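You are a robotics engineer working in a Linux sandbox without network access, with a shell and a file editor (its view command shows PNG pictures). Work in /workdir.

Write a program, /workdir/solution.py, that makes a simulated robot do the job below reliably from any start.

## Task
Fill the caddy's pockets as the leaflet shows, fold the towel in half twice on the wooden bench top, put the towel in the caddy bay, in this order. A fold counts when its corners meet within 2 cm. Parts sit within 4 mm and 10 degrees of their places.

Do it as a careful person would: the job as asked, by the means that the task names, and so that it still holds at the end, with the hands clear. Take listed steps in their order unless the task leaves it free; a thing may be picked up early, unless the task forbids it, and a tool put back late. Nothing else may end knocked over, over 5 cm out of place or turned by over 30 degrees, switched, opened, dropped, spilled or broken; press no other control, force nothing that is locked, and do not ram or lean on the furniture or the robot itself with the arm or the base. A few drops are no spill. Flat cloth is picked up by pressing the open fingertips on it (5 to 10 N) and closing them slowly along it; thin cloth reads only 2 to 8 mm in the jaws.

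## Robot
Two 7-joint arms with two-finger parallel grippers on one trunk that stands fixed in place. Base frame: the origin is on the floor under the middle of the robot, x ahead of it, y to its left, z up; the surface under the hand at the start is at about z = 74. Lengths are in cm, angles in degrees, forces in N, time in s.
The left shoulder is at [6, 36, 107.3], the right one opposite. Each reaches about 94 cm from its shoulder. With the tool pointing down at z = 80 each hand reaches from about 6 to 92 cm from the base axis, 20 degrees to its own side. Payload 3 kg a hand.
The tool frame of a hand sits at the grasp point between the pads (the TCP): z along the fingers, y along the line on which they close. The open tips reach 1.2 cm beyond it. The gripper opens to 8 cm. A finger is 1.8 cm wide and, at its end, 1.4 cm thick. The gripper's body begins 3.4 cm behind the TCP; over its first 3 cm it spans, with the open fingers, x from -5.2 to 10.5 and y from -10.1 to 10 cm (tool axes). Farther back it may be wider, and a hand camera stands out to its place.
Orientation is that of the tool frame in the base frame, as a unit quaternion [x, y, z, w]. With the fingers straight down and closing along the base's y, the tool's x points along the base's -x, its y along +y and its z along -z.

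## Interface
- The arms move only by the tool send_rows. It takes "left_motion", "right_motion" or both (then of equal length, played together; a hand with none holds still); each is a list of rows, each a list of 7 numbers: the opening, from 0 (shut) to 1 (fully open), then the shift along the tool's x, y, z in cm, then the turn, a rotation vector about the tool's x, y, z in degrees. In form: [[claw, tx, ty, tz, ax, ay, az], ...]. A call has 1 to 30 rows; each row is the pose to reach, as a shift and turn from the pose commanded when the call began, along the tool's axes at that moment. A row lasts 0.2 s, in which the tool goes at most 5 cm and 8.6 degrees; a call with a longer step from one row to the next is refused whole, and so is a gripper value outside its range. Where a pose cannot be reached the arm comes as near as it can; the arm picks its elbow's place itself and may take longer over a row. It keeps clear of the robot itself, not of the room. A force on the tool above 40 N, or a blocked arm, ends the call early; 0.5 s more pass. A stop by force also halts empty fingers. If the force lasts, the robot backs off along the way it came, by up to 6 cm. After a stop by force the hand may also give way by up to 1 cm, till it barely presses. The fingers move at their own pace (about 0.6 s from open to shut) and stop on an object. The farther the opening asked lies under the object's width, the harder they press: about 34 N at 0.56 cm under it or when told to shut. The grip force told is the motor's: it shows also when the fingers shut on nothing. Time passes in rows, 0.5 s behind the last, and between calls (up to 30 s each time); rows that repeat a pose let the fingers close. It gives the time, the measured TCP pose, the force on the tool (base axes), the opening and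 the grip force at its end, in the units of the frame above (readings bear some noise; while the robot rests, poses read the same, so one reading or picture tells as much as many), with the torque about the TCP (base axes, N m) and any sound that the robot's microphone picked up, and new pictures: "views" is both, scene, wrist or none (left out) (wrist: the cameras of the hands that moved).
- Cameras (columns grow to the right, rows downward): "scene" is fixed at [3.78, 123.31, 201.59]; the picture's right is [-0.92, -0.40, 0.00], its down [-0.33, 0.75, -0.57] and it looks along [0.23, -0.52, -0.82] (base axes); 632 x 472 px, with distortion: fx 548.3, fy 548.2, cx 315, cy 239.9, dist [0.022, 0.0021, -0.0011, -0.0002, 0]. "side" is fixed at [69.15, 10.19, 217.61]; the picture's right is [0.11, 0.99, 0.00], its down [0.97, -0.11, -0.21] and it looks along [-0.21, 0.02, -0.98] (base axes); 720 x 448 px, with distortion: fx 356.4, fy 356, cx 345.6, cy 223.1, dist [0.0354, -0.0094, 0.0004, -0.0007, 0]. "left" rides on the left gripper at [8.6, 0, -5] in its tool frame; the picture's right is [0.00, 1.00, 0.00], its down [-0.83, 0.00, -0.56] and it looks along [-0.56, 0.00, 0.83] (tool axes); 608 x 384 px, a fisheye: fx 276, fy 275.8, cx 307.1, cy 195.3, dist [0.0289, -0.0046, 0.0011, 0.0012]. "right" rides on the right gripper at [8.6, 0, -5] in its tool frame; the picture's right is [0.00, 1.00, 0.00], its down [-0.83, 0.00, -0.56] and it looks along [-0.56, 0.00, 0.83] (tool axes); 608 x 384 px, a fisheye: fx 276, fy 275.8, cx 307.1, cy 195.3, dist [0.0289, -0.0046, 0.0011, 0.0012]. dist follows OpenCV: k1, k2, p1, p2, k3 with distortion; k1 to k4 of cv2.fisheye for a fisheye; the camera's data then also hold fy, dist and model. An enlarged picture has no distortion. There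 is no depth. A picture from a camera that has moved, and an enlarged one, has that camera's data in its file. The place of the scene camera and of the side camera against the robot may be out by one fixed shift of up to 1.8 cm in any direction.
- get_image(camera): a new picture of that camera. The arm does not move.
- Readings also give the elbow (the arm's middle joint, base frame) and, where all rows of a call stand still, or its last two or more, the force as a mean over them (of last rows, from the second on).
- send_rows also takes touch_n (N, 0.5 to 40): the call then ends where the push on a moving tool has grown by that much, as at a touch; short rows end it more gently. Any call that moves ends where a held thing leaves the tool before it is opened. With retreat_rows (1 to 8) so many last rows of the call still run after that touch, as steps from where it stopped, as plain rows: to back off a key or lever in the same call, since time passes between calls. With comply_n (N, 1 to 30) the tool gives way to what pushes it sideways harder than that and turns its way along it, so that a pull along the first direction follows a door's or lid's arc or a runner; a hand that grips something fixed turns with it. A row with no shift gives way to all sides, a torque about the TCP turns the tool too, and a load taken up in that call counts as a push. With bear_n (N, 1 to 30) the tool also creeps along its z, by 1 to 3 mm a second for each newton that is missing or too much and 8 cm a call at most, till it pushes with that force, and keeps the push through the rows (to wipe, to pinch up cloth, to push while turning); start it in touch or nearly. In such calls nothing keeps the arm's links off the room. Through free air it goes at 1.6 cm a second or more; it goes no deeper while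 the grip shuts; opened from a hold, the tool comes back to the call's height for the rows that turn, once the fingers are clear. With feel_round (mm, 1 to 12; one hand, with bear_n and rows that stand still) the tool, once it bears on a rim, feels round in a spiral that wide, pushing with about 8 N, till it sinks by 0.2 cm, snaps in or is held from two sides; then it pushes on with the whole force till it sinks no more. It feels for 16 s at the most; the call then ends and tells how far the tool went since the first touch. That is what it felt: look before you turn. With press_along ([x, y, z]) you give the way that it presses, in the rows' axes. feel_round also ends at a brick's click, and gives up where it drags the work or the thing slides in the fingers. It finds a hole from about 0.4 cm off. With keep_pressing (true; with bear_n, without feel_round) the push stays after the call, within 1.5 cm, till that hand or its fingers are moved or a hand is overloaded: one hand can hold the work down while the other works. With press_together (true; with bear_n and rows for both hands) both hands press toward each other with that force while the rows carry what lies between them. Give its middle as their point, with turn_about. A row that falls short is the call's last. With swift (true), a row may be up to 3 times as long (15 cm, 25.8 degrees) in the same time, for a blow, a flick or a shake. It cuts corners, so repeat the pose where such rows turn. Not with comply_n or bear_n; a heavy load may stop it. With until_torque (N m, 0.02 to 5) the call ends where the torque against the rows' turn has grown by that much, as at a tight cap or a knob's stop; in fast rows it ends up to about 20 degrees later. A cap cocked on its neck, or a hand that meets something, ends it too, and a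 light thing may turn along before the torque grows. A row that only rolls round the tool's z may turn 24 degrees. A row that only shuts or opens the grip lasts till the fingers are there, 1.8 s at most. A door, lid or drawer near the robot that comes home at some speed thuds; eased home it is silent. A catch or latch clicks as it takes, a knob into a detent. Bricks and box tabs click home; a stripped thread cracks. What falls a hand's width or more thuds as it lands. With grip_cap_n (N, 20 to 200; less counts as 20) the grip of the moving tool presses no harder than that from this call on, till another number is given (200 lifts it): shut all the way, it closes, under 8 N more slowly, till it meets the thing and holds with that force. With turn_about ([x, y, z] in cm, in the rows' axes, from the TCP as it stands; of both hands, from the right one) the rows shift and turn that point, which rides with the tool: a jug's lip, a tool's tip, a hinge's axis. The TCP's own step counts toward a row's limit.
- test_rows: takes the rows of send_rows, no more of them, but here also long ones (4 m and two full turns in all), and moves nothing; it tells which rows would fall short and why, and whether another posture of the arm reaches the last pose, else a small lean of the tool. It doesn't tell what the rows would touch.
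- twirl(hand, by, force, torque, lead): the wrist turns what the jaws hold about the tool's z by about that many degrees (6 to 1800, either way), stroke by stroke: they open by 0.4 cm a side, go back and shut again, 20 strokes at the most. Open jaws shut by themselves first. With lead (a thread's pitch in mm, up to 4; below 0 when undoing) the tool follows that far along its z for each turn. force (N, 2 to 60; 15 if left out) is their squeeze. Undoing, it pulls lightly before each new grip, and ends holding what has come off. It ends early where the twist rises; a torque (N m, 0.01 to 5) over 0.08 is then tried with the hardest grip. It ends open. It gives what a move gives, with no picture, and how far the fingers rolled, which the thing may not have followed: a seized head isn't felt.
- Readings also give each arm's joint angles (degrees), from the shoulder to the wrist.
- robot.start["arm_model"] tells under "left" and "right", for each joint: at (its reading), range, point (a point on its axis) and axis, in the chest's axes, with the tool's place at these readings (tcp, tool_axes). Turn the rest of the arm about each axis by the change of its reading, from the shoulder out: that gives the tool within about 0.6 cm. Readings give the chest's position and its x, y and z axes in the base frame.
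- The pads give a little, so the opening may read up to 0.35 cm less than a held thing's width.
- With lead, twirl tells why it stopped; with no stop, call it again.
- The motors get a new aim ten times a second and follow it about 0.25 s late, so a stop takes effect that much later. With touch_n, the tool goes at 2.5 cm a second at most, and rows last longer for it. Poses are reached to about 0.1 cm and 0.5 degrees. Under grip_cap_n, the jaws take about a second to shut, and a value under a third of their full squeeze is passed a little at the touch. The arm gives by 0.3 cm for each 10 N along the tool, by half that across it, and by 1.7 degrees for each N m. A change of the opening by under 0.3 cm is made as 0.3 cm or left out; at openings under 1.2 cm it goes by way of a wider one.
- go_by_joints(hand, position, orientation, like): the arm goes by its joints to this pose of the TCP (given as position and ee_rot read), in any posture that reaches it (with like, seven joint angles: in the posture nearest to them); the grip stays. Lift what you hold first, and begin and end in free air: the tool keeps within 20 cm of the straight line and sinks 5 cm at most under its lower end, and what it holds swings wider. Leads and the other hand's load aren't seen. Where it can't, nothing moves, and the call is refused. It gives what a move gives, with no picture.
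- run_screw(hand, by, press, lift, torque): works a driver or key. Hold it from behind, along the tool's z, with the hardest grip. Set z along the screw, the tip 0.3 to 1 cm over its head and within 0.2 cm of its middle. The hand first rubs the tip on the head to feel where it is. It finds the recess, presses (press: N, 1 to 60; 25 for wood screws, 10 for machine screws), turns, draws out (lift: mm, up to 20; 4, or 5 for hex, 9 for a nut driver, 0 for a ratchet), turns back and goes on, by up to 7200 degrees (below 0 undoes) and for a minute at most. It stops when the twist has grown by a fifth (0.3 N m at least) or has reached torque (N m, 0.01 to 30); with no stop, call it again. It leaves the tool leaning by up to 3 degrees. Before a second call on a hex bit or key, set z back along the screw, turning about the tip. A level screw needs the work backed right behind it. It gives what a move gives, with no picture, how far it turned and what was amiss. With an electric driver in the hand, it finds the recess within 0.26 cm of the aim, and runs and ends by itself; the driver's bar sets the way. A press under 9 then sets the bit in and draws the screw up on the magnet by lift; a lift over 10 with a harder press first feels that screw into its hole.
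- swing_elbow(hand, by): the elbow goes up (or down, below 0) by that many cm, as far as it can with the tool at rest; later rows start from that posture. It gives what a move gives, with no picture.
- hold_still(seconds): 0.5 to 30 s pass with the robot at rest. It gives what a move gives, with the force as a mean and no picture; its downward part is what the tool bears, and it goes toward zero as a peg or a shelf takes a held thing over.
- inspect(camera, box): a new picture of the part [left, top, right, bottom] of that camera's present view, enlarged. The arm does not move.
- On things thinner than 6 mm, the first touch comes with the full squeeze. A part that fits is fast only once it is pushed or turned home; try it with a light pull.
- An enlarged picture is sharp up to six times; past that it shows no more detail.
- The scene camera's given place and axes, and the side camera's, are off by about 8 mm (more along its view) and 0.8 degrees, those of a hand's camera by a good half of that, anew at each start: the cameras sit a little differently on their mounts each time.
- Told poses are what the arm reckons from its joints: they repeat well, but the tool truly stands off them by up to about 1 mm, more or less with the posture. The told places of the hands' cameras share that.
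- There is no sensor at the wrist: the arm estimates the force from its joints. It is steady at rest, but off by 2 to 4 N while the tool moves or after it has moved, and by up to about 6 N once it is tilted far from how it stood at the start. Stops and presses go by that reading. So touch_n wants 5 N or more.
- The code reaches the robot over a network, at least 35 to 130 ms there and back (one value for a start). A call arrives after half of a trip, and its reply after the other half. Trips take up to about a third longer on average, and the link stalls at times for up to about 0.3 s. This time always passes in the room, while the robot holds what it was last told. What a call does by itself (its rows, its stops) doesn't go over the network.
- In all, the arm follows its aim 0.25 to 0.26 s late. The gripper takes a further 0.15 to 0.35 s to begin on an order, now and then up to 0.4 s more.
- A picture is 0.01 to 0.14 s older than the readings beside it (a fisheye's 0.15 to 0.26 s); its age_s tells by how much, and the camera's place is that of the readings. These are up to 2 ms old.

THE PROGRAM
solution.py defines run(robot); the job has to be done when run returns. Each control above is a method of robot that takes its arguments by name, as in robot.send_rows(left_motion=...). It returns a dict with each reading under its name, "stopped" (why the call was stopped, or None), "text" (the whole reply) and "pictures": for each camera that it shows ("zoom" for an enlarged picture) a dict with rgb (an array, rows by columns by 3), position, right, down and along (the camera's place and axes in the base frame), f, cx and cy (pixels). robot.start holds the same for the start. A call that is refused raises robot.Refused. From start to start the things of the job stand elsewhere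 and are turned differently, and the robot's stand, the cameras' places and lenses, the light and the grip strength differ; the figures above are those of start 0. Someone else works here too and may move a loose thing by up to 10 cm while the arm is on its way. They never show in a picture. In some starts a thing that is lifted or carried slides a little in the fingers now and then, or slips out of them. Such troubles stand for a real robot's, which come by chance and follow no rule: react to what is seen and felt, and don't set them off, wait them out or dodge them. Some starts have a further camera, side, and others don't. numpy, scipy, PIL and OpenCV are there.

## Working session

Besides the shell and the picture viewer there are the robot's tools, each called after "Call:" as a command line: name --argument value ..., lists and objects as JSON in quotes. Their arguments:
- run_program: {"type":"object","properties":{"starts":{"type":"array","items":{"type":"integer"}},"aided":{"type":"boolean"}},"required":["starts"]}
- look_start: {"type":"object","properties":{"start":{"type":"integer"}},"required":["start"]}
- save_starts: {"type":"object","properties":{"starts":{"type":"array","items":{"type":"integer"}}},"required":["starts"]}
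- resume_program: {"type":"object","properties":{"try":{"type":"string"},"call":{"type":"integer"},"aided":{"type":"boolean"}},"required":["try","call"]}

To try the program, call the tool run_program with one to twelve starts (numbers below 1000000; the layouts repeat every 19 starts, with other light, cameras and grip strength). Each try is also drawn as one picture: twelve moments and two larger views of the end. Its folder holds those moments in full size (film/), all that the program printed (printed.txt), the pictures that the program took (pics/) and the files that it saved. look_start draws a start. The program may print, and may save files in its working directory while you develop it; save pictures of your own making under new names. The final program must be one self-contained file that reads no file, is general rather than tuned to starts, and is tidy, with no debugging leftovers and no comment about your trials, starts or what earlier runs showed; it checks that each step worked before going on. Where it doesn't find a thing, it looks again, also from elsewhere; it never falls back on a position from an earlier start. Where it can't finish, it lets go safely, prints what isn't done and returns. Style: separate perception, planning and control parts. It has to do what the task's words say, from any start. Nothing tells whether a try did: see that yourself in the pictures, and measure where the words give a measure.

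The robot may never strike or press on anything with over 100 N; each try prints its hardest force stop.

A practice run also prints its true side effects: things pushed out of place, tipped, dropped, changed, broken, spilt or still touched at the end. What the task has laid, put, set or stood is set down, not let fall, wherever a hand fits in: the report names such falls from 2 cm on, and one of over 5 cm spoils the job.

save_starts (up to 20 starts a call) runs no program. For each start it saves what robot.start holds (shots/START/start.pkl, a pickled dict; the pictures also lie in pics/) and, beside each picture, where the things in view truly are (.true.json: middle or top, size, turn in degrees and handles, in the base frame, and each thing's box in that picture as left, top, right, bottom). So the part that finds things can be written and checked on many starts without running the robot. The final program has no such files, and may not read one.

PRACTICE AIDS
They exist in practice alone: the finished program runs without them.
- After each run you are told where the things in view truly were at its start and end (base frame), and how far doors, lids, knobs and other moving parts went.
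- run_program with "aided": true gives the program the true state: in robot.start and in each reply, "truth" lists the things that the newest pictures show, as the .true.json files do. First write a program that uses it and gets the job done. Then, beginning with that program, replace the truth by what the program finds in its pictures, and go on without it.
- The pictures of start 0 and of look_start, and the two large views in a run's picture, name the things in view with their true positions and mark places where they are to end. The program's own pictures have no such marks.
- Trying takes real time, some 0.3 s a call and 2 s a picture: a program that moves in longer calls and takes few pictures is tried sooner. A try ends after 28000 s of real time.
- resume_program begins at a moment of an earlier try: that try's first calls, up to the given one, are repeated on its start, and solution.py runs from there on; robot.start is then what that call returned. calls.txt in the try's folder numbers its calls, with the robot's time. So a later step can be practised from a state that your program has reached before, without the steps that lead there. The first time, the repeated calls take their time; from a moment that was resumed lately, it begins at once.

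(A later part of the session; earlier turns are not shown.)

```bash
cd /workdir && wc -l src/*.py && cat src/h_towel.py
```

```text
   133 src/a_head.py
   155 src/b_models.py
   287 src/c_view.py
   390 src/d_find.py
   228 src/d_towel.py
   316 src/e_plan.py
   175 src/e_towel.py
   130 src/f_control.py
   254 src/g_parts.py
   562 src/h_towel.py
    36 src/z_run.py
  2666 total


# ======================================================================================
# Control: looking at the towel and handling it
# ======================================================================================

class Cloth:
    """The hands' ways with the towel. Places are told from the bench's near edge and the caddy's left wall."""

    def __init__(self, arms, scene):
        self.arms, self.scene, self.sweeper = arms, scene, {}
        self.relief = self.wall = None
        self.edges = []         # the bench's edge, as each view showed it

    # ---- looking

    @property
    def edge(self):
        return np.median(self.edges)

    def view_from(self, target, yaw, slant, distance):
        self.arms.go('left', self.raised('left', 18), viewpoint('left', target, yaw, slant, distance), opening=OPEN)
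        return self.arms.look('left')

    def prepare(self):
        """Calibrate the left camera on the caddy, and map what stands around the towel."""
        arms, scene, views = self.arms, self.scene, []
        arms.go('right', self.raised('right', 22), PARKING['right'])
        for spot, *angles in (((0, 38, 0), 0, 20, 42), ((0, 6, 0), 20, 20, 38), ((0, 2, 2), -70, 35, 32),
                              ((2, 2, 2), -170, 12, 32), ((0, 45, 0), -110, 20, 40)):
            views.append(self.view_from(scene.caddy(spot), *angles))
            if len(views) == 1:
                balance_colours(views[0])
        scene.move_caddy(calibrate(views[:4], scene.caddy, scene.parts, inertia=60))
        scene.leaflet = find_leaflet(views, scene.caddy) or scene.leaflet
        map_benches(views, scene)
        towel = ndimage.binary_dilation(sum(find_towel([view], scene.caddy).mask for view in views[::4]), iterations=12)
        scene.clutter &= sample(np.float32(towel), cells_at(GROUND)) < 0.5
        self.note_caddy(scene.caddy)
        self.edges = find_bench_edge(views, self.wall + 5, self.wall + 45)
        if not self.edges:
            raise Stuck("the bench's edge was not found")
        LOG('prepared', np.round(self.edges, 1), scene.caddy, arms.mounts['left'].error, 'leaflet', scene.leaflet, 'wall', self.wall)  # DEV

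    def note_caddy(self, pose):
        self.scene.move_caddy(pose)
        self.relief = Relief(self.scene, clutter_height=4.2)
        self.wall = pose(np.array([(-15.3, 14.2, 0), (15.3, 14.2, 0)]))[:, 1].max()
< truncated lines 135-357 >
... hand to hand by its lowest tip, until they hold opposite corners. Tells whether they do."""
        arms, cloth = self.arms, self.cloth
        holder, hand = HANDS
        for attempt in range(5):
            tip = self.locate_tip(hand, holder, -30 * (attempt % 2))
            if not cloth.holds(holder):
                return False
            if tip is None or not self.take_tip(hand, tip):
                continue
            length = np.linalg.norm(tip - arms.pose(holder).p)
            point = at_height(tip, 54)
            if not cloth.lead({'right': sideways('right', point, -45), 'left': sideways('left', point + 0.8 * length * Y, -45)}, speed=3):
                return False
            if length > 38 or hand == 'left' or attempt > 2:
                return True
            arms.follow({holder: [Step(opening=OPEN, rows=3), Step(rows=2), Step(arms.pose(holder) @ Pose(-12 * Z))]})
            holder, hand = hand, holder
        return False

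    def lay(self, path=OVER_THE_EDGE):
        """Stretch the towel and draw it onto the bench along a path. Returns how far the hands are apart, or 0.

        By its diagonal, the towel is laid with its right tip over the bay.
        """
        arms, cloth, start = self.arms, self.cloth, self.cloth.spot(8.5, 0, 34)
        span = np.clip(np.linalg.norm(arms.pose('left').p - arms.pose('right').p) - 2, 23, 42)
        if not cloth.lead({hand: cloth.raised(hand, 12) for hand in HANDS}, abreast(start, span), speed=4):
            return 0.0
        span = cloth.stretch(start, span, 1.2, 45)
        if span < 28:
            return 0.0
        y = 38 - span if span > DIAGONAL else 22 - span / 2
        *in_the_air, touching, end = (abreast(cloth.spot(x, y, height), span, roll) for x, height, roll in path)
        end = {hand: pose.shifted(Z * max(cloth.relief.lift_needed(pose(hand_points(0))) - 0.4, 3 * (pose.p[1] < cloth.wall)))
               for hand, pose in end.items()}
        cloth.lead(*in_the_air, speed=3.5)
        return span * (cloth.holds(*HANDS) and cloth.lead(touching, end, speed=2.5))

    def change_to_long_edge(self):
        """From the laid diagonal, move the left hand to the corner that shares a long edge with the right hand's.

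        If that corner's half of the towel lies underneath, the towel is turned over first. Tells whether the hand holds it.
        """
        arms, cloth = self.arms, self.cloth
        for way in (X, -X):
            tip = arms.pose('left').p
            cloth.release('left', toward=way)
            outline = cloth.survey(22, yaws=(-90,))
            partners = sorted((corner for corner in outline.corners if leads_to(outline, corner, arms.pose('right').p)), key=self.doubt)
            LOG('choice', partners)  # DEV
            if partners:
                return any(self.take('left', partners) for _ in range(2))
            ends = [corner for corner in [outline.nearest(tip, 7)] if corner and way is X]
            if not (any(self.take('left', ends) for _ in range(2)) and self.lay(BACK_AGAIN) > DIAGONAL):
                return False
        return False

    def lay_out(self):
        """Lay the towel out from both hands. If they hold its diagonal, go on with a long edge."""
        span = self.lay()
        if span > DIAGONAL:
            span = self.change_to_long_edge() and self.lay()
        if span:
            self.cloth.release(*HANDS, toward=X)
        elif not self.cloth.holds('left'):
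            self.cloth.release('right', toward=X)

    def takeable(self, edge):
        return all(self.misses(corner) < 2 and corner_pinch(hand, corner, self.cloth.relief)
                   for hand, corner in zip(HANDS, (edge.left, edge.right)))

    def run(self, lay_again=False):
        """Spread the towel out and return the pinches for its first fold."""
        cloth, lays = self.cloth, 0
        for count in range(1, 21):
            outline = cloth.find()
            edge = flat_edge(outline)
            pinches = edge and not lay_again and edge.midline_pinches(cloth.relief)
            if pinches:
                return pinches
            edge = next(filter(self.takeable, long_edges(outline)), None)
            LOG('round', self.arms.reply['time_s'], edge and (edge.left, edge.right), len(long_edges(outline)))  # DEV
            lays = lays + 1 if edge and lays < 3 and not is_folded(outline) else 0
            if lays:
                if self.take('right', [edge.right]) and self.take('left', [edge.left]):
                    self.lay_out()
                elif cloth.holds('right'):
                    cloth.release('right')
            else:
                corners = [] if is_folded(outline) or count % 5 == 0 else sorted(outline.corners, key=self.doubt)
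                if (self.take('left', corners) or self.take_top_layer(outline)) and self.hang_by_diagonal():
                    self.missed = []
                    self.lay_out()
            cloth.put_down()
            lay_again = False
        raise Stuck('the towel could not be spread out')


# ======================================================================================
# The job, last steps: the towel is folded twice and laid in the bay
# ======================================================================================

class Folding:
    """Each fold is made by lifting the towel along the fold's line and drawing it over the bench's near edge."""

    def __init__(self, cloth):
        self.cloth, self.arms = cloth, cloth.arms

    def measure(self, y, near, height):
        outline = self.cloth.survey(y, height=height)
        sheet = Sheet(outline, near) if outline.area > 100 else None
        REL(self.arms, f'{sheet} area {outline.area:.0f}')  # DEV
        return sheet

    def fold_lengthwise(self, pinches):
        """Make the first fold with both hands. Tells whether the towel was laid down."""
        arms, cloth = self.arms, self.cloth
        if not (all(cloth.hover(pinch) for pinch in pinches) and cloth.sweep(*pinches)):
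            cloth.release(*HANDS)
            return False
        span = np.linalg.norm(arms.pose('left').p - arms.pose('right').p)
        y = 21.5 - span / 2

        def at(x, height):
            return abreast(cloth.spot(x, y, height), span)

        if not cloth.lead({hand: cloth.raised(hand, 8) for hand in HANDS}, at(10, 18), speed=3):
            return False
        cloth.lead(at(-2.5, 18), at(-3, 7), speed=2.5)
        if not (cloth.holds(*HANDS) and cloth.lead(at(1.5, 3.5), at(13.5, 3.2), at(17.5, 2.2), speed=2)):
            return False
        cloth.release(*HANDS, toward=X)
        return True

    def fold_across(self, strip):
        """Make the second fold with the left hand. Tells whether the towel was laid down.

        A first pinch on the crease raises both layers into a tent, whose faces the jaws then clamp nearer the middle.
        """
        arms, cloth = self.arms, self.cloth
        crease = strip.middle + strip.across * ((strip.rim(0, 1) - strip.middle) @ strip.across)
        pinch = ridge_pinch('left', crease - 0.1 * strip.across, -strip.along, 0)
        if not (pinch.fits(cloth.relief) and cloth.hover(pinch) and cloth.sweep(pinch)
                and cloth.carry('left', cloth.raised('left', 5.5), speed=1.0)):
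            cloth.release('left')
            return False

        def astride(height):
            return cloth_pose('left', at_height(crease - 4.4 * strip.across, height), pinch.yaw)

        arms.follow({'left': [Step(opening=OPEN, rows=5), Step()]})
        arms.go('left', cloth.raised('left', 7), astride(7), astride(TIP + 0.4), speed=1.2)
        arms.follow({'left': [Step(opening=0.0, rows=8), Step()]})
        LOG('clamped', arms.width('left'))  # DEV

        def over(x, height, yaw=-90, roll=0):
            return cloth_pose('left', cloth.spot(x, 31, height), yaw, roll=roll)

        if not (cloth.holds('left')
                and cloth.carry('left', cloth.raised('left', 21), over(6.5, 21, -45), over(-2.5, 21), speed=2, spin=5)
                and cloth.carry('left', over(-2.5, 13), over(7.5, 5), over(16.5, 3.3, roll=22), over(21.5, 2.4, roll=22), speed=2)):
            return False
        cloth.release('left', toward=X)
        return True

    def slide(self, packet, spine):
        """Press the open finger tips on the packet and slide it till it lies along x with its spine's middle at a point."""
        arms = self.arms

        def on(spine, along, height):
            return cloth_pose('left', at_height(spine - 7.5 * along, TIP + height), heading(along) + 90)

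        start = packet.spot(1, 0), packet.along
        if (arms.follow({'left': [Step(self.cloth.raised('left', 14)), Step(on(*start, 10), 7.0), Step(on(*start, 2))]})
                and arms.go('left', on(*start, 0.5), speed=0.6) and arms.follow({'left': [Step(rows=4)]}, bear_n=6)):
            goal = on(spine + 0.4 * unit(spine - start[0]), X, arms.pose('left').p[2] - TABLE - TIP)
            arms.follow({'left': [Step(goal), Step()]}, speed=1.0, spin=4, bear_n=6)
        arms.go('left', self.cloth.raised('left', 10), speed=2)

    def jut_out(self, packet):
        """Slide the packet till its open end juts out over the bench's near edge. Returns it as it then lies, or None."""
        cloth, length = self.cloth, packet.size[0]
        for _ in range(3):
            self.slide(packet, cloth.spot(length - OVERHANG, 34.5, 0))
            packet = self.measure(30, X, 0.5)
            LOG('jut', packet and round(cloth.edge + length - packet.spot(1, 0)[0], 2), round(cloth.edge, 2))  # DEV
            if not packet or (abs(cloth.edge + length - OVERHANG - packet.spot(1, 0)[0]) < 0.5 and abs(heading(packet.along)) < 5):
                return packet
        return None

    def scoop(self, y):
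        """Pass one finger under what juts out from the bench at y, and clamp it by its faces. Tells whether the hand holds it."""
        arms, cloth = self.arms, self.cloth

        def at(x, height, opening=OPEN, **lean):
            return scoop_pose(vec(cloth.edge + x, y, TABLE + height), opening, **lean)

        way_in = [cloth_pose('left', vec(cloth.edge + 14, y, TABLE + 18), 90), at(9.5, 14, tilt=0, pitch=25), at(1.5, 8, pitch=25), at(-3.7, 2)]
        under = arms.go('left', cloth.raised('left', 18), *way_in, opening=OPEN, speed=3, spin=6)
        under = under and arms.go('left', at(-3.7, -1.3), at(-0.6, -3.6), speed=1.2)
        if under and arms.follow({'left': [Step(at(-0.6, -2.4, 7.0), 7.0, rows=3), Step(at(-0.9, -0.5, 4.0), 4.0, rows=5), Step(),
                                           Step(at(-0.4, 0.5, 0.4), 0.0, rows=7), Step(rows=2)]}) and cloth.holds('left'):
            LOG('scooped', arms.width('left'), arms.reply['left_joint angles'])  # DEV
            hang = cloth_pose('left', vec(cloth.edge + 12, y, TABLE + 24), 90, SCOOP_PITCH)
            arms.look('left'); REL(arms, 'clamp')  # DEV
            return cloth.carry('left', at(-0.2, 4, 0.4, pitch=20), at(4, 10, 0.4, pitch=25), at(12, 22, 0.4, tilt=0, pitch=25), hang, speed=2, spin=5)
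        arms.set_jaws('left', OPEN)
        arms.go('left', *[pose for pose in way_in[::-1] if pose.p[2] > arms.pose('left').p[2]], speed=2, spin=6)
        return False

    def stow(self, packet):
        """Lift the packet by its open end and draw it over the caddy's near wall into the bay. Tells whether it was laid there."""
        cloth, caddy = self.cloth, self.cloth.scene.caddy
        packet = self.jut_out(packet)
        if not (packet and self.scoop(packet.spot(-0.8, -self.aside)[1])):
            return False
        cloth.arms.look('left'); REL(cloth.arms, 'hang')  # DEV

        def over(x, height, roll=0):
            return cloth_pose('left', caddy((x, 4.5 - 6.85 * self.aside, height)), heading(caddy.R[:, 0]) - 90, SCOOP_PITCH, roll)

        if not (cloth.carry('left', over(-12, 24), over(-19, 24), speed=2.5, spin=6)
                and not (cloth.arms.look('left') and REL(cloth.arms, 'turned'))  # DEV
                and cloth.carry('left', over(-19, 16), over(-9, 9.5), over(3, 6.5, 12), over(5.5, 3.2, 12), speed=2)):
            return False
        cloth.arms.look('left'); REL(cloth.arms, 'down')  # DEV
        cloth.release('left', toward=X)
        return True


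class TowelWork:
    """Folds the towel and lays it in the bay. What turns out untidy is spread out and done again, with less strictness."""

    def __init__(self, cloth):
        self.cloth, self.spreading, self.folding = cloth, Spreading(cloth), Folding(cloth)
        self.leniency = 1.0

    def is_neat(self, sheet, size, notch):
        return sheet is not None and sheet.is_like(size, 0.7 * self.leniency, notch * self.leniency)

    def fold_once(self):
        """Returns the strip that the first fold makes of the towel, or None."""
        for misses in range(3):
            pinches = self.spreading.run(lay_again=misses == 2)
            LOG('SPREAD', self.cloth.arms.reply['time_s']); NAME(self.cloth.arms); pinches = HOOK('flat', self, pinches) or pinches  # DEV
            laid = self.folding.fold_lengthwise(pinches)
            self.cloth.put_down()
            if laid:
                strip = self.folding.measure(22, Y, 0.15)
                return strip if self.is_neat(strip, STRIP, 1.6) else None
        return None

    def fold_again(self, strip):
        """Returns the packet that the second fold makes of a strip, or None."""
        for _ in range(3):
            laid = self.folding.fold_across(strip)
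            self.cloth.put_down()
            if laid:
                packet = self.folding.measure(30, X, 0.5)
                HOOK('bench', self, packet)  # DEV
                return packet if self.is_neat(packet, PACKET, 1.3) else None
            strip = self.folding.measure(22, Y, 0.15)
            if not self.is_neat(strip, STRIP, 1.6):
                break
        return None

    def stow(self, packet):
        """Tells whether a packet was laid in the bay and is still neat."""
        for _ in range(3):
            self.cloth.check_caddy()
            laid = self.folding.stow(packet)
            self.cloth.put_down()
            if laid:
                self.cloth.check_caddy()
                packet = self.folding.measure(-10, X, 1.1)
                HOOK('bay', self, packet)  # DEV
                return self.is_neat(packet, PACKET, 1.4) and lies_in_bay(packet, self.cloth.scene.caddy)
            packet = self.folding.measure(30, X, 0.5)
            if not self.is_neat(packet, PACKET, 1.4):
                break
        return False

    def run(self):
        """Tells whether the towel lies folded in the bay in the end."""
        for self.leniency in (1.0, 1.0, 1.1, 1.2, 1.4, 1.7):
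            strip = self.fold_once()
            packet = strip and self.fold_again(strip)
            if packet and self.stow(packet):
                return True
            LOG('REDO')  # DEV
            self.cloth.check_caddy()
        return False
```

```bash
cd /workdir && cat src/d_towel.py
```

```text
# ======================================================================================
# Perception: the towel
# ======================================================================================

CROSS_STRIPES = (5.7, 19.5)     # from a corner to where the first two stripes meet the long edge
CELL_CM = 0.2
BENCH_GRID = np.stack(np.meshgrid(np.arange(24, 84, CELL_CM), np.arange(-20, 100, CELL_CM), [TABLE + 0.15],
                                  indexing='ij'), -1)[:, :, 0]


def round_brush(radius):
    return cv2.getStructuringElement(cv2.MORPH_ELLIPSE, (2 * int(radius / CELL_CM) + 1,) * 2)


def cells_at(points):
    """The column and row of BENCH_GRID under each point."""
    return (points - BENCH_GRID[0, 0])[..., 1::-1] / CELL_CM


def in_sight(view, solids, height):
    """The cells of BENCH_GRID that a view shows, with some solids (each given by its corners) in the way."""
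    eye, hidden = view.pose.p, np.zeros(BENCH_GRID.shape[:2], np.uint8)
    for corners in solids:
        spots = eye + (corners - eye) * (BENCH_GRID[0, 0, 2] + height - eye[2]) / np.minimum(corners[:, 2:] - eye[2], -1)
        cv2.fillConvexPoly(hidden, cv2.convexHull(np.int32(cells_at(spots).round())), 1)
    return (sample(view.clear, view.project(BENCH_GRID + height * Z)) > 0.5) & (cv2.dilate(hidden, round_brush(0.2)) == 0)


def is_red(r, g, b, tinge):
    """The towel's colour, with at most so much of a yellow tinge."""
    return (r - g > 0.2 * r + 8) & (g - b < tinge * (r - g)) & (b - g < 0.4 * (r - g))


def towel_mask(view, grid, seen):
    """The cells of a grid in which a view shows the towel: red cloth, and the pale stripes that adjoin it."""
    r, g, b = np.moveaxis(sample(view.rgb, view.project(grid)) + 6, -1, 0)
    red = cv2.morphologyEx(np.uint8(seen & is_red(r, g, b, 0.21)), cv2.MORPH_OPEN, round_brush(0.4))
    pale = seen & (r * b > 0.96 * g * g) & (r > 1.06 * g) & (g - b < 0.14 * r) & (r > 70)
    cloth = cv2.morphologyEx(red | pale & cv2.dilate(red, round_brush(1.0)), cv2.MORPH_OPEN, round_brush(0.2))
    return cv2.morphologyEx(cloth, cv2.MORPH_CLOSE, round_brush(0.8)) > 0


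def find_towel(views, caddy, height=0.0):
    """The towel's outline. From two sides, its raised parts count where they stand."""
    walls, grid = [caddy(solid.corners) for solid in CADDY_BODY[1:]], BENCH_GRID + height * Z
    seen = np.array([in_sight(view, walls, height) for view in views])
    masks = np.array([towel_mask(view, grid, cells) for view, cells in zip(views, seen)])
    mask = ndimage.binary_fill_holes(largest_patch(masks.any(0) & (masks | ~seen).all(0)))
    colours = np.array([sample(view.rgb, view.project(grid)) + 1 for view in views])
    pale = (ramp(colours[..., 1] / colours[..., 0], 0.42, 0.6) * masks).max(0)
    return Outline(mask, seen.any(0), np.float32(pale * cv2.erode(np.uint8(mask), round_brush(0.4))))


def spot_tips(view, holder):
    """Where a view shows the lowest tips of the towel that hangs from a point, in the upright plane through that point."""
    aside = unit(np.cross(holder - view.pose.p, Z))
    upright = Pose(holder, np.array([-Z, aside, np.cross(aside, Z)]).T) @ Pose(-BENCH_GRID[0, BENCH_GRID.shape[1] // 2])
    grid = upright(BENCH_GRID)
    seen = (sample(view.clear, view.project(grid)) > 0.5) & (abs((grid - holder) @ aside) < 20)
    red = seen & is_red(*np.moveaxis(sample(view.rgb, view.project(grid)) + 6, -1, 0), 0.55)
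    outline = Outline(largest_patch(ndimage.binary_closing(red | towel_mask(view, grid, seen), np.ones((7, 3)))), seen)
    tips = [corner.tip for corner in outline.corners if corner.tip[0] > outline.points[:, 0].max() - 3]
    cloth = BENCH_GRID[outline.mask]
    return [upright(cloth[np.linalg.norm(cloth - tip, axis=1) < 3.4].mean(0)) for tip in tips]


def meeting_point(eyes, spots):
    """How far the lines of sight from some eyes to some spots miss a common point, and that point."""
    across = np.eye(3) - np.einsum('ni,nj->nij', *[unit(np.subtract(spots, eyes))] * 2)
    point = np.linalg.solve(across.sum(0), np.einsum('nij,nj->i', across, eyes))
    return np.linalg.norm(np.einsum('nij,nj->ni', across, point - eyes), axis=1).max(), point


def find_tip(views, holder):
    """A point just inside the hanging towel's lowest tip, on which some level views agree; or None."""
    eyes = np.array([view.pose.p for view in views])
    matches = [meeting_point(eyes, spots) for spots in itertools.product(*[spot_tips(view, holder) for view in views])]
    LOG('tips', [(round(float(m), 2), p) for m, p in matches])  # DEV
    points = [point for miss, point in matches if miss < 0.8 and np.linalg.norm((point - holder)[:2]) < 13]
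    return min(points, key=lambda point: point[2], default=None)


@dataclass(eq=False)
class Corner:
    """A convex corner of the towel's outline."""
    tip: np.ndarray
    sides: np.ndarray       # the directions in which the outline leaves the tip: clockwise, anticlockwise
    straight: np.ndarray    # how far the outline runs straight along each of them

    @property
    def angle(self):
        return angle_between(*self.sides)

    @property
    def outward(self):
        return -unit(self.sides.sum(0))

    @property
    def doubt(self):
        """Near 0 for what looks like a true corner of the cloth, lying flat."""
        return max(self.angle - 92, (88 - self.angle) / 3, 0) / 15 + np.maximum(7 - self.straight, 0).sum() / 6

    def __repr__(self): return f'({self.tip[0]:.1f},{self.tip[1]:.1f} a{self.angle:.0f} s{self.straight[0]:.0f}/{self.straight[1]:.0f})'  # DEV


class Outline:
    """The towel's outline on the bench: points at even spacing, anticlockwise."""

    def __init__(self, mask, seen, pale=None):
        self.mask, self.pale, self.area = mask, pale, mask.sum() * CELL_CM ** 2
        self.points = np.zeros((0, 3))
        self.all_corners, self.corners = [], []     # the second list leaves out those that may be partly hidden
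        if self.area < 10:
            return
        ring = max(cv2.findContours(np.uint8(mask), cv2.RETR_EXTERNAL, cv2.CHAIN_APPROX_NONE)[0], key=len)[:, 0]
        ring = ndimage.gaussian_filter1d(BENCH_GRID[ring[:, 1], ring[:, 0]], 1.0, axis=0, mode='wrap')
        ring = ring if np.cross(ring, np.roll(ring, -1, 0))[:, 2].sum() > 0 else ring[::-1]
        along = np.r_[0, np.cumsum(np.linalg.norm(np.roll(ring, -1, 0) - ring, axis=1))]
        self.points = np.stack([np.interp(np.arange(0, along[-1], CELL_CM), along[:-1], axis, period=along[-1])
                                for axis in ring.T], -1)
        span = int(3.0 / CELL_CM)
        back, ahead = (unit(np.roll(self.points, shift, 0) - self.points) for shift in (span, -span))
        bend = np.degrees(np.arctan2(np.cross(ahead, back)[:, 2], -(ahead * back).sum(1)))
        peaks = (bend > 40) & (bend == ndimage.maximum_filter1d(bend, 2 * span, mode='wrap'))
        free = sample(cv2.erode(np.float32(seen), round_brush(0.6), borderValue=0), cells_at(self.points)) > 0.5
        self.all_corners = [self._corner(index) for index in np.flatnonzero(peaks)]
        self.corners = list(itertools.compress(self.all_corners, free[peaks]))

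    def _corner(self, index):
        ring = np.roll(self.points, -index, 0)
        runs = [ring[:len(ring) // 2:-1], ring[:len(ring) // 2]]
        lines = [fit_line(run[int(0.8 / CELL_CM):int(5.0 / CELL_CM)]) for run in runs]
        (start, way), (other_start, other_way) = lines
        tip = start + way * np.cross(other_start - start, other_way)[2] / (np.cross(way, other_way)[2] + 1e-9)
        tip = tip if np.linalg.norm(tip - ring[0]) < 0.9 else ring[0]
        return Corner(tip, np.array([way, other_way]), np.array([straight_length(run) for run in runs]))

    def long_side(self, corner):
        """The direction of a corner's side, if the stripes show it as a long edge that nothing lies on; else None."""
        stripe, shift, skew, depth = np.meshgrid(CROSS_STRIPES, np.arange(-2.8, 1.5, 0.2), np.linspace(-0.24, 0.24, 7),
                                                 np.arange(1.5, 6, 0.5), indexing='ij')
        along = (stripe + shift + skew * (depth - 3.5))[..., None]
        for way, turning in zip(corner.sides, (-Z, Z)):
            pale = sample(self.pale, cells_at(corner.tip + along * way + depth[..., None] * np.cross(turning, way)))
            if pale.mean(-1).max((1, 2)).min() > 0.75:
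                return way
        return None

    def nearest(self, point, within):
        """The corner nearest to a point, or None."""
        near = [corner for corner in self.corners if np.linalg.norm((corner.tip - point)[:2]) < within]
        return min(near, key=lambda corner: np.linalg.norm(corner.tip - point), default=None)

    def closest_point(self, point):
        return self.points[np.linalg.norm(self.points - point, axis=1).argmin()]

    def bulge(self, first, second):
        """How far the outline strays from the straight line between two corners."""
        return max(np.linalg.norm(self.closest_point(point) - point) for point in np.linspace(first.tip, second.tip, 20))

    def inner_points(self):
        """Points well inside the outline, the innermost first."""
        depth = ndimage.distance_transform_edt(self.mask)[::5, ::5] * CELL_CM
        return BENCH_GRID[::5, ::5][depth > 2.8][np.argsort(-depth[depth > 2.8])]

    def extent(self, way):
        """How far the outline reaches back and forth along a direction."""
        return np.percentile(self.points @ way, (4, 96))


class Sheet:
    """The rectangle that the folded towel fills; its first side is the one nearest to a given direction."""

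    def __init__(self, outline, near):
        self.outline = outline
        angle = cv2.minAreaRect(np.float32(outline.points[:, :2]))[2]
        self.along = turn(Z, heading(near) + wrap(angle - heading(near), 90)) @ X
        self.across = np.cross(self.along, Z)
        axes = np.array([self.along, self.across])
        extents = np.array([outline.extent(way) for way in axes])
        self.middle, self.size = extents.mean(1) @ axes + outline.points[0, 2] * Z, np.ptp(extents, axis=1)
        self.notches = np.array([np.linalg.norm(self.rim(*signs) - self.spot(*signs))
                                 for signs in itertools.product((-1, 1), repeat=2)])

    def spot(self, along, across):
        """A point on the sheet; -1 and 1 stand for its edges."""
        return self.middle + (along * self.size[0] * self.along + across * self.size[1] * self.across) / 2

    def rim(self, along, across):
        """Where the towel's outline comes nearest to a point on the sheet."""
        return self.outline.closest_point(self.spot(along, across))

    def is_like(self, size, slack, notch):
        """Is it a rectangle of a size, with corners that lack no more than a notch?"""
        return abs(self.size - size).max() < slack and self.notches.max() < notch

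    def __repr__(self): return f'sheet {self.middle[:2]} h{heading(self.along):.0f} size {self.size} notch {self.notches}'  # DEV


def fit_line(points):
    """A point on the line that fits some points best, and its direction from the first toward the last."""
    way = np.linalg.svd(points - points.mean(0), full_matrices=False)[2][0]
    return points.mean(0), way * np.sign(way @ (points[-1] - points[0]))


def straight_length(run):
    """How far a run of points keeps close to its chord."""
    for end in range(10, len(run), 3):
        chord = run[end] - run[3]
        if abs(np.cross(run[3:end] - run[3], unit(chord))[:, 2]).max() > 0.35 + 0.02 * np.linalg.norm(chord):
            return np.linalg.norm(run[end - 3] - run[0])
    return np.linalg.norm(run[-1] - run[0])


def find_bench_edge(views, y_from, y_to):
    """The x of the wooden bench's near edge, by each of the views that show it from over the bench."""
    strip = BENCH_GRID[:int(16 / CELL_CM), (BENCH_GRID[0, :, 1] > y_from) & (BENCH_GRID[0, :, 1] < y_to)] - 0.15 * Z
    edges = []
    for view in views:
        rgb = sample(view.rgb, view.project(strip))
        rise = ndimage.gaussian_filter1d(np.percentile(rgb[..., 1] - rgb[..., 2], 65, axis=1), 1.5, order=1)
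        top = int(rise.argmax())
        if rise[top] > 3 and view.pose.p[0] > strip[top, 0, 0] + 2:
            near = slice(max(top - 3, 0), top + 4)
            edges.append(np.average(strip[near, 0, 0], weights=np.maximum(rise[near], 0) ** 2))
    return edges
```

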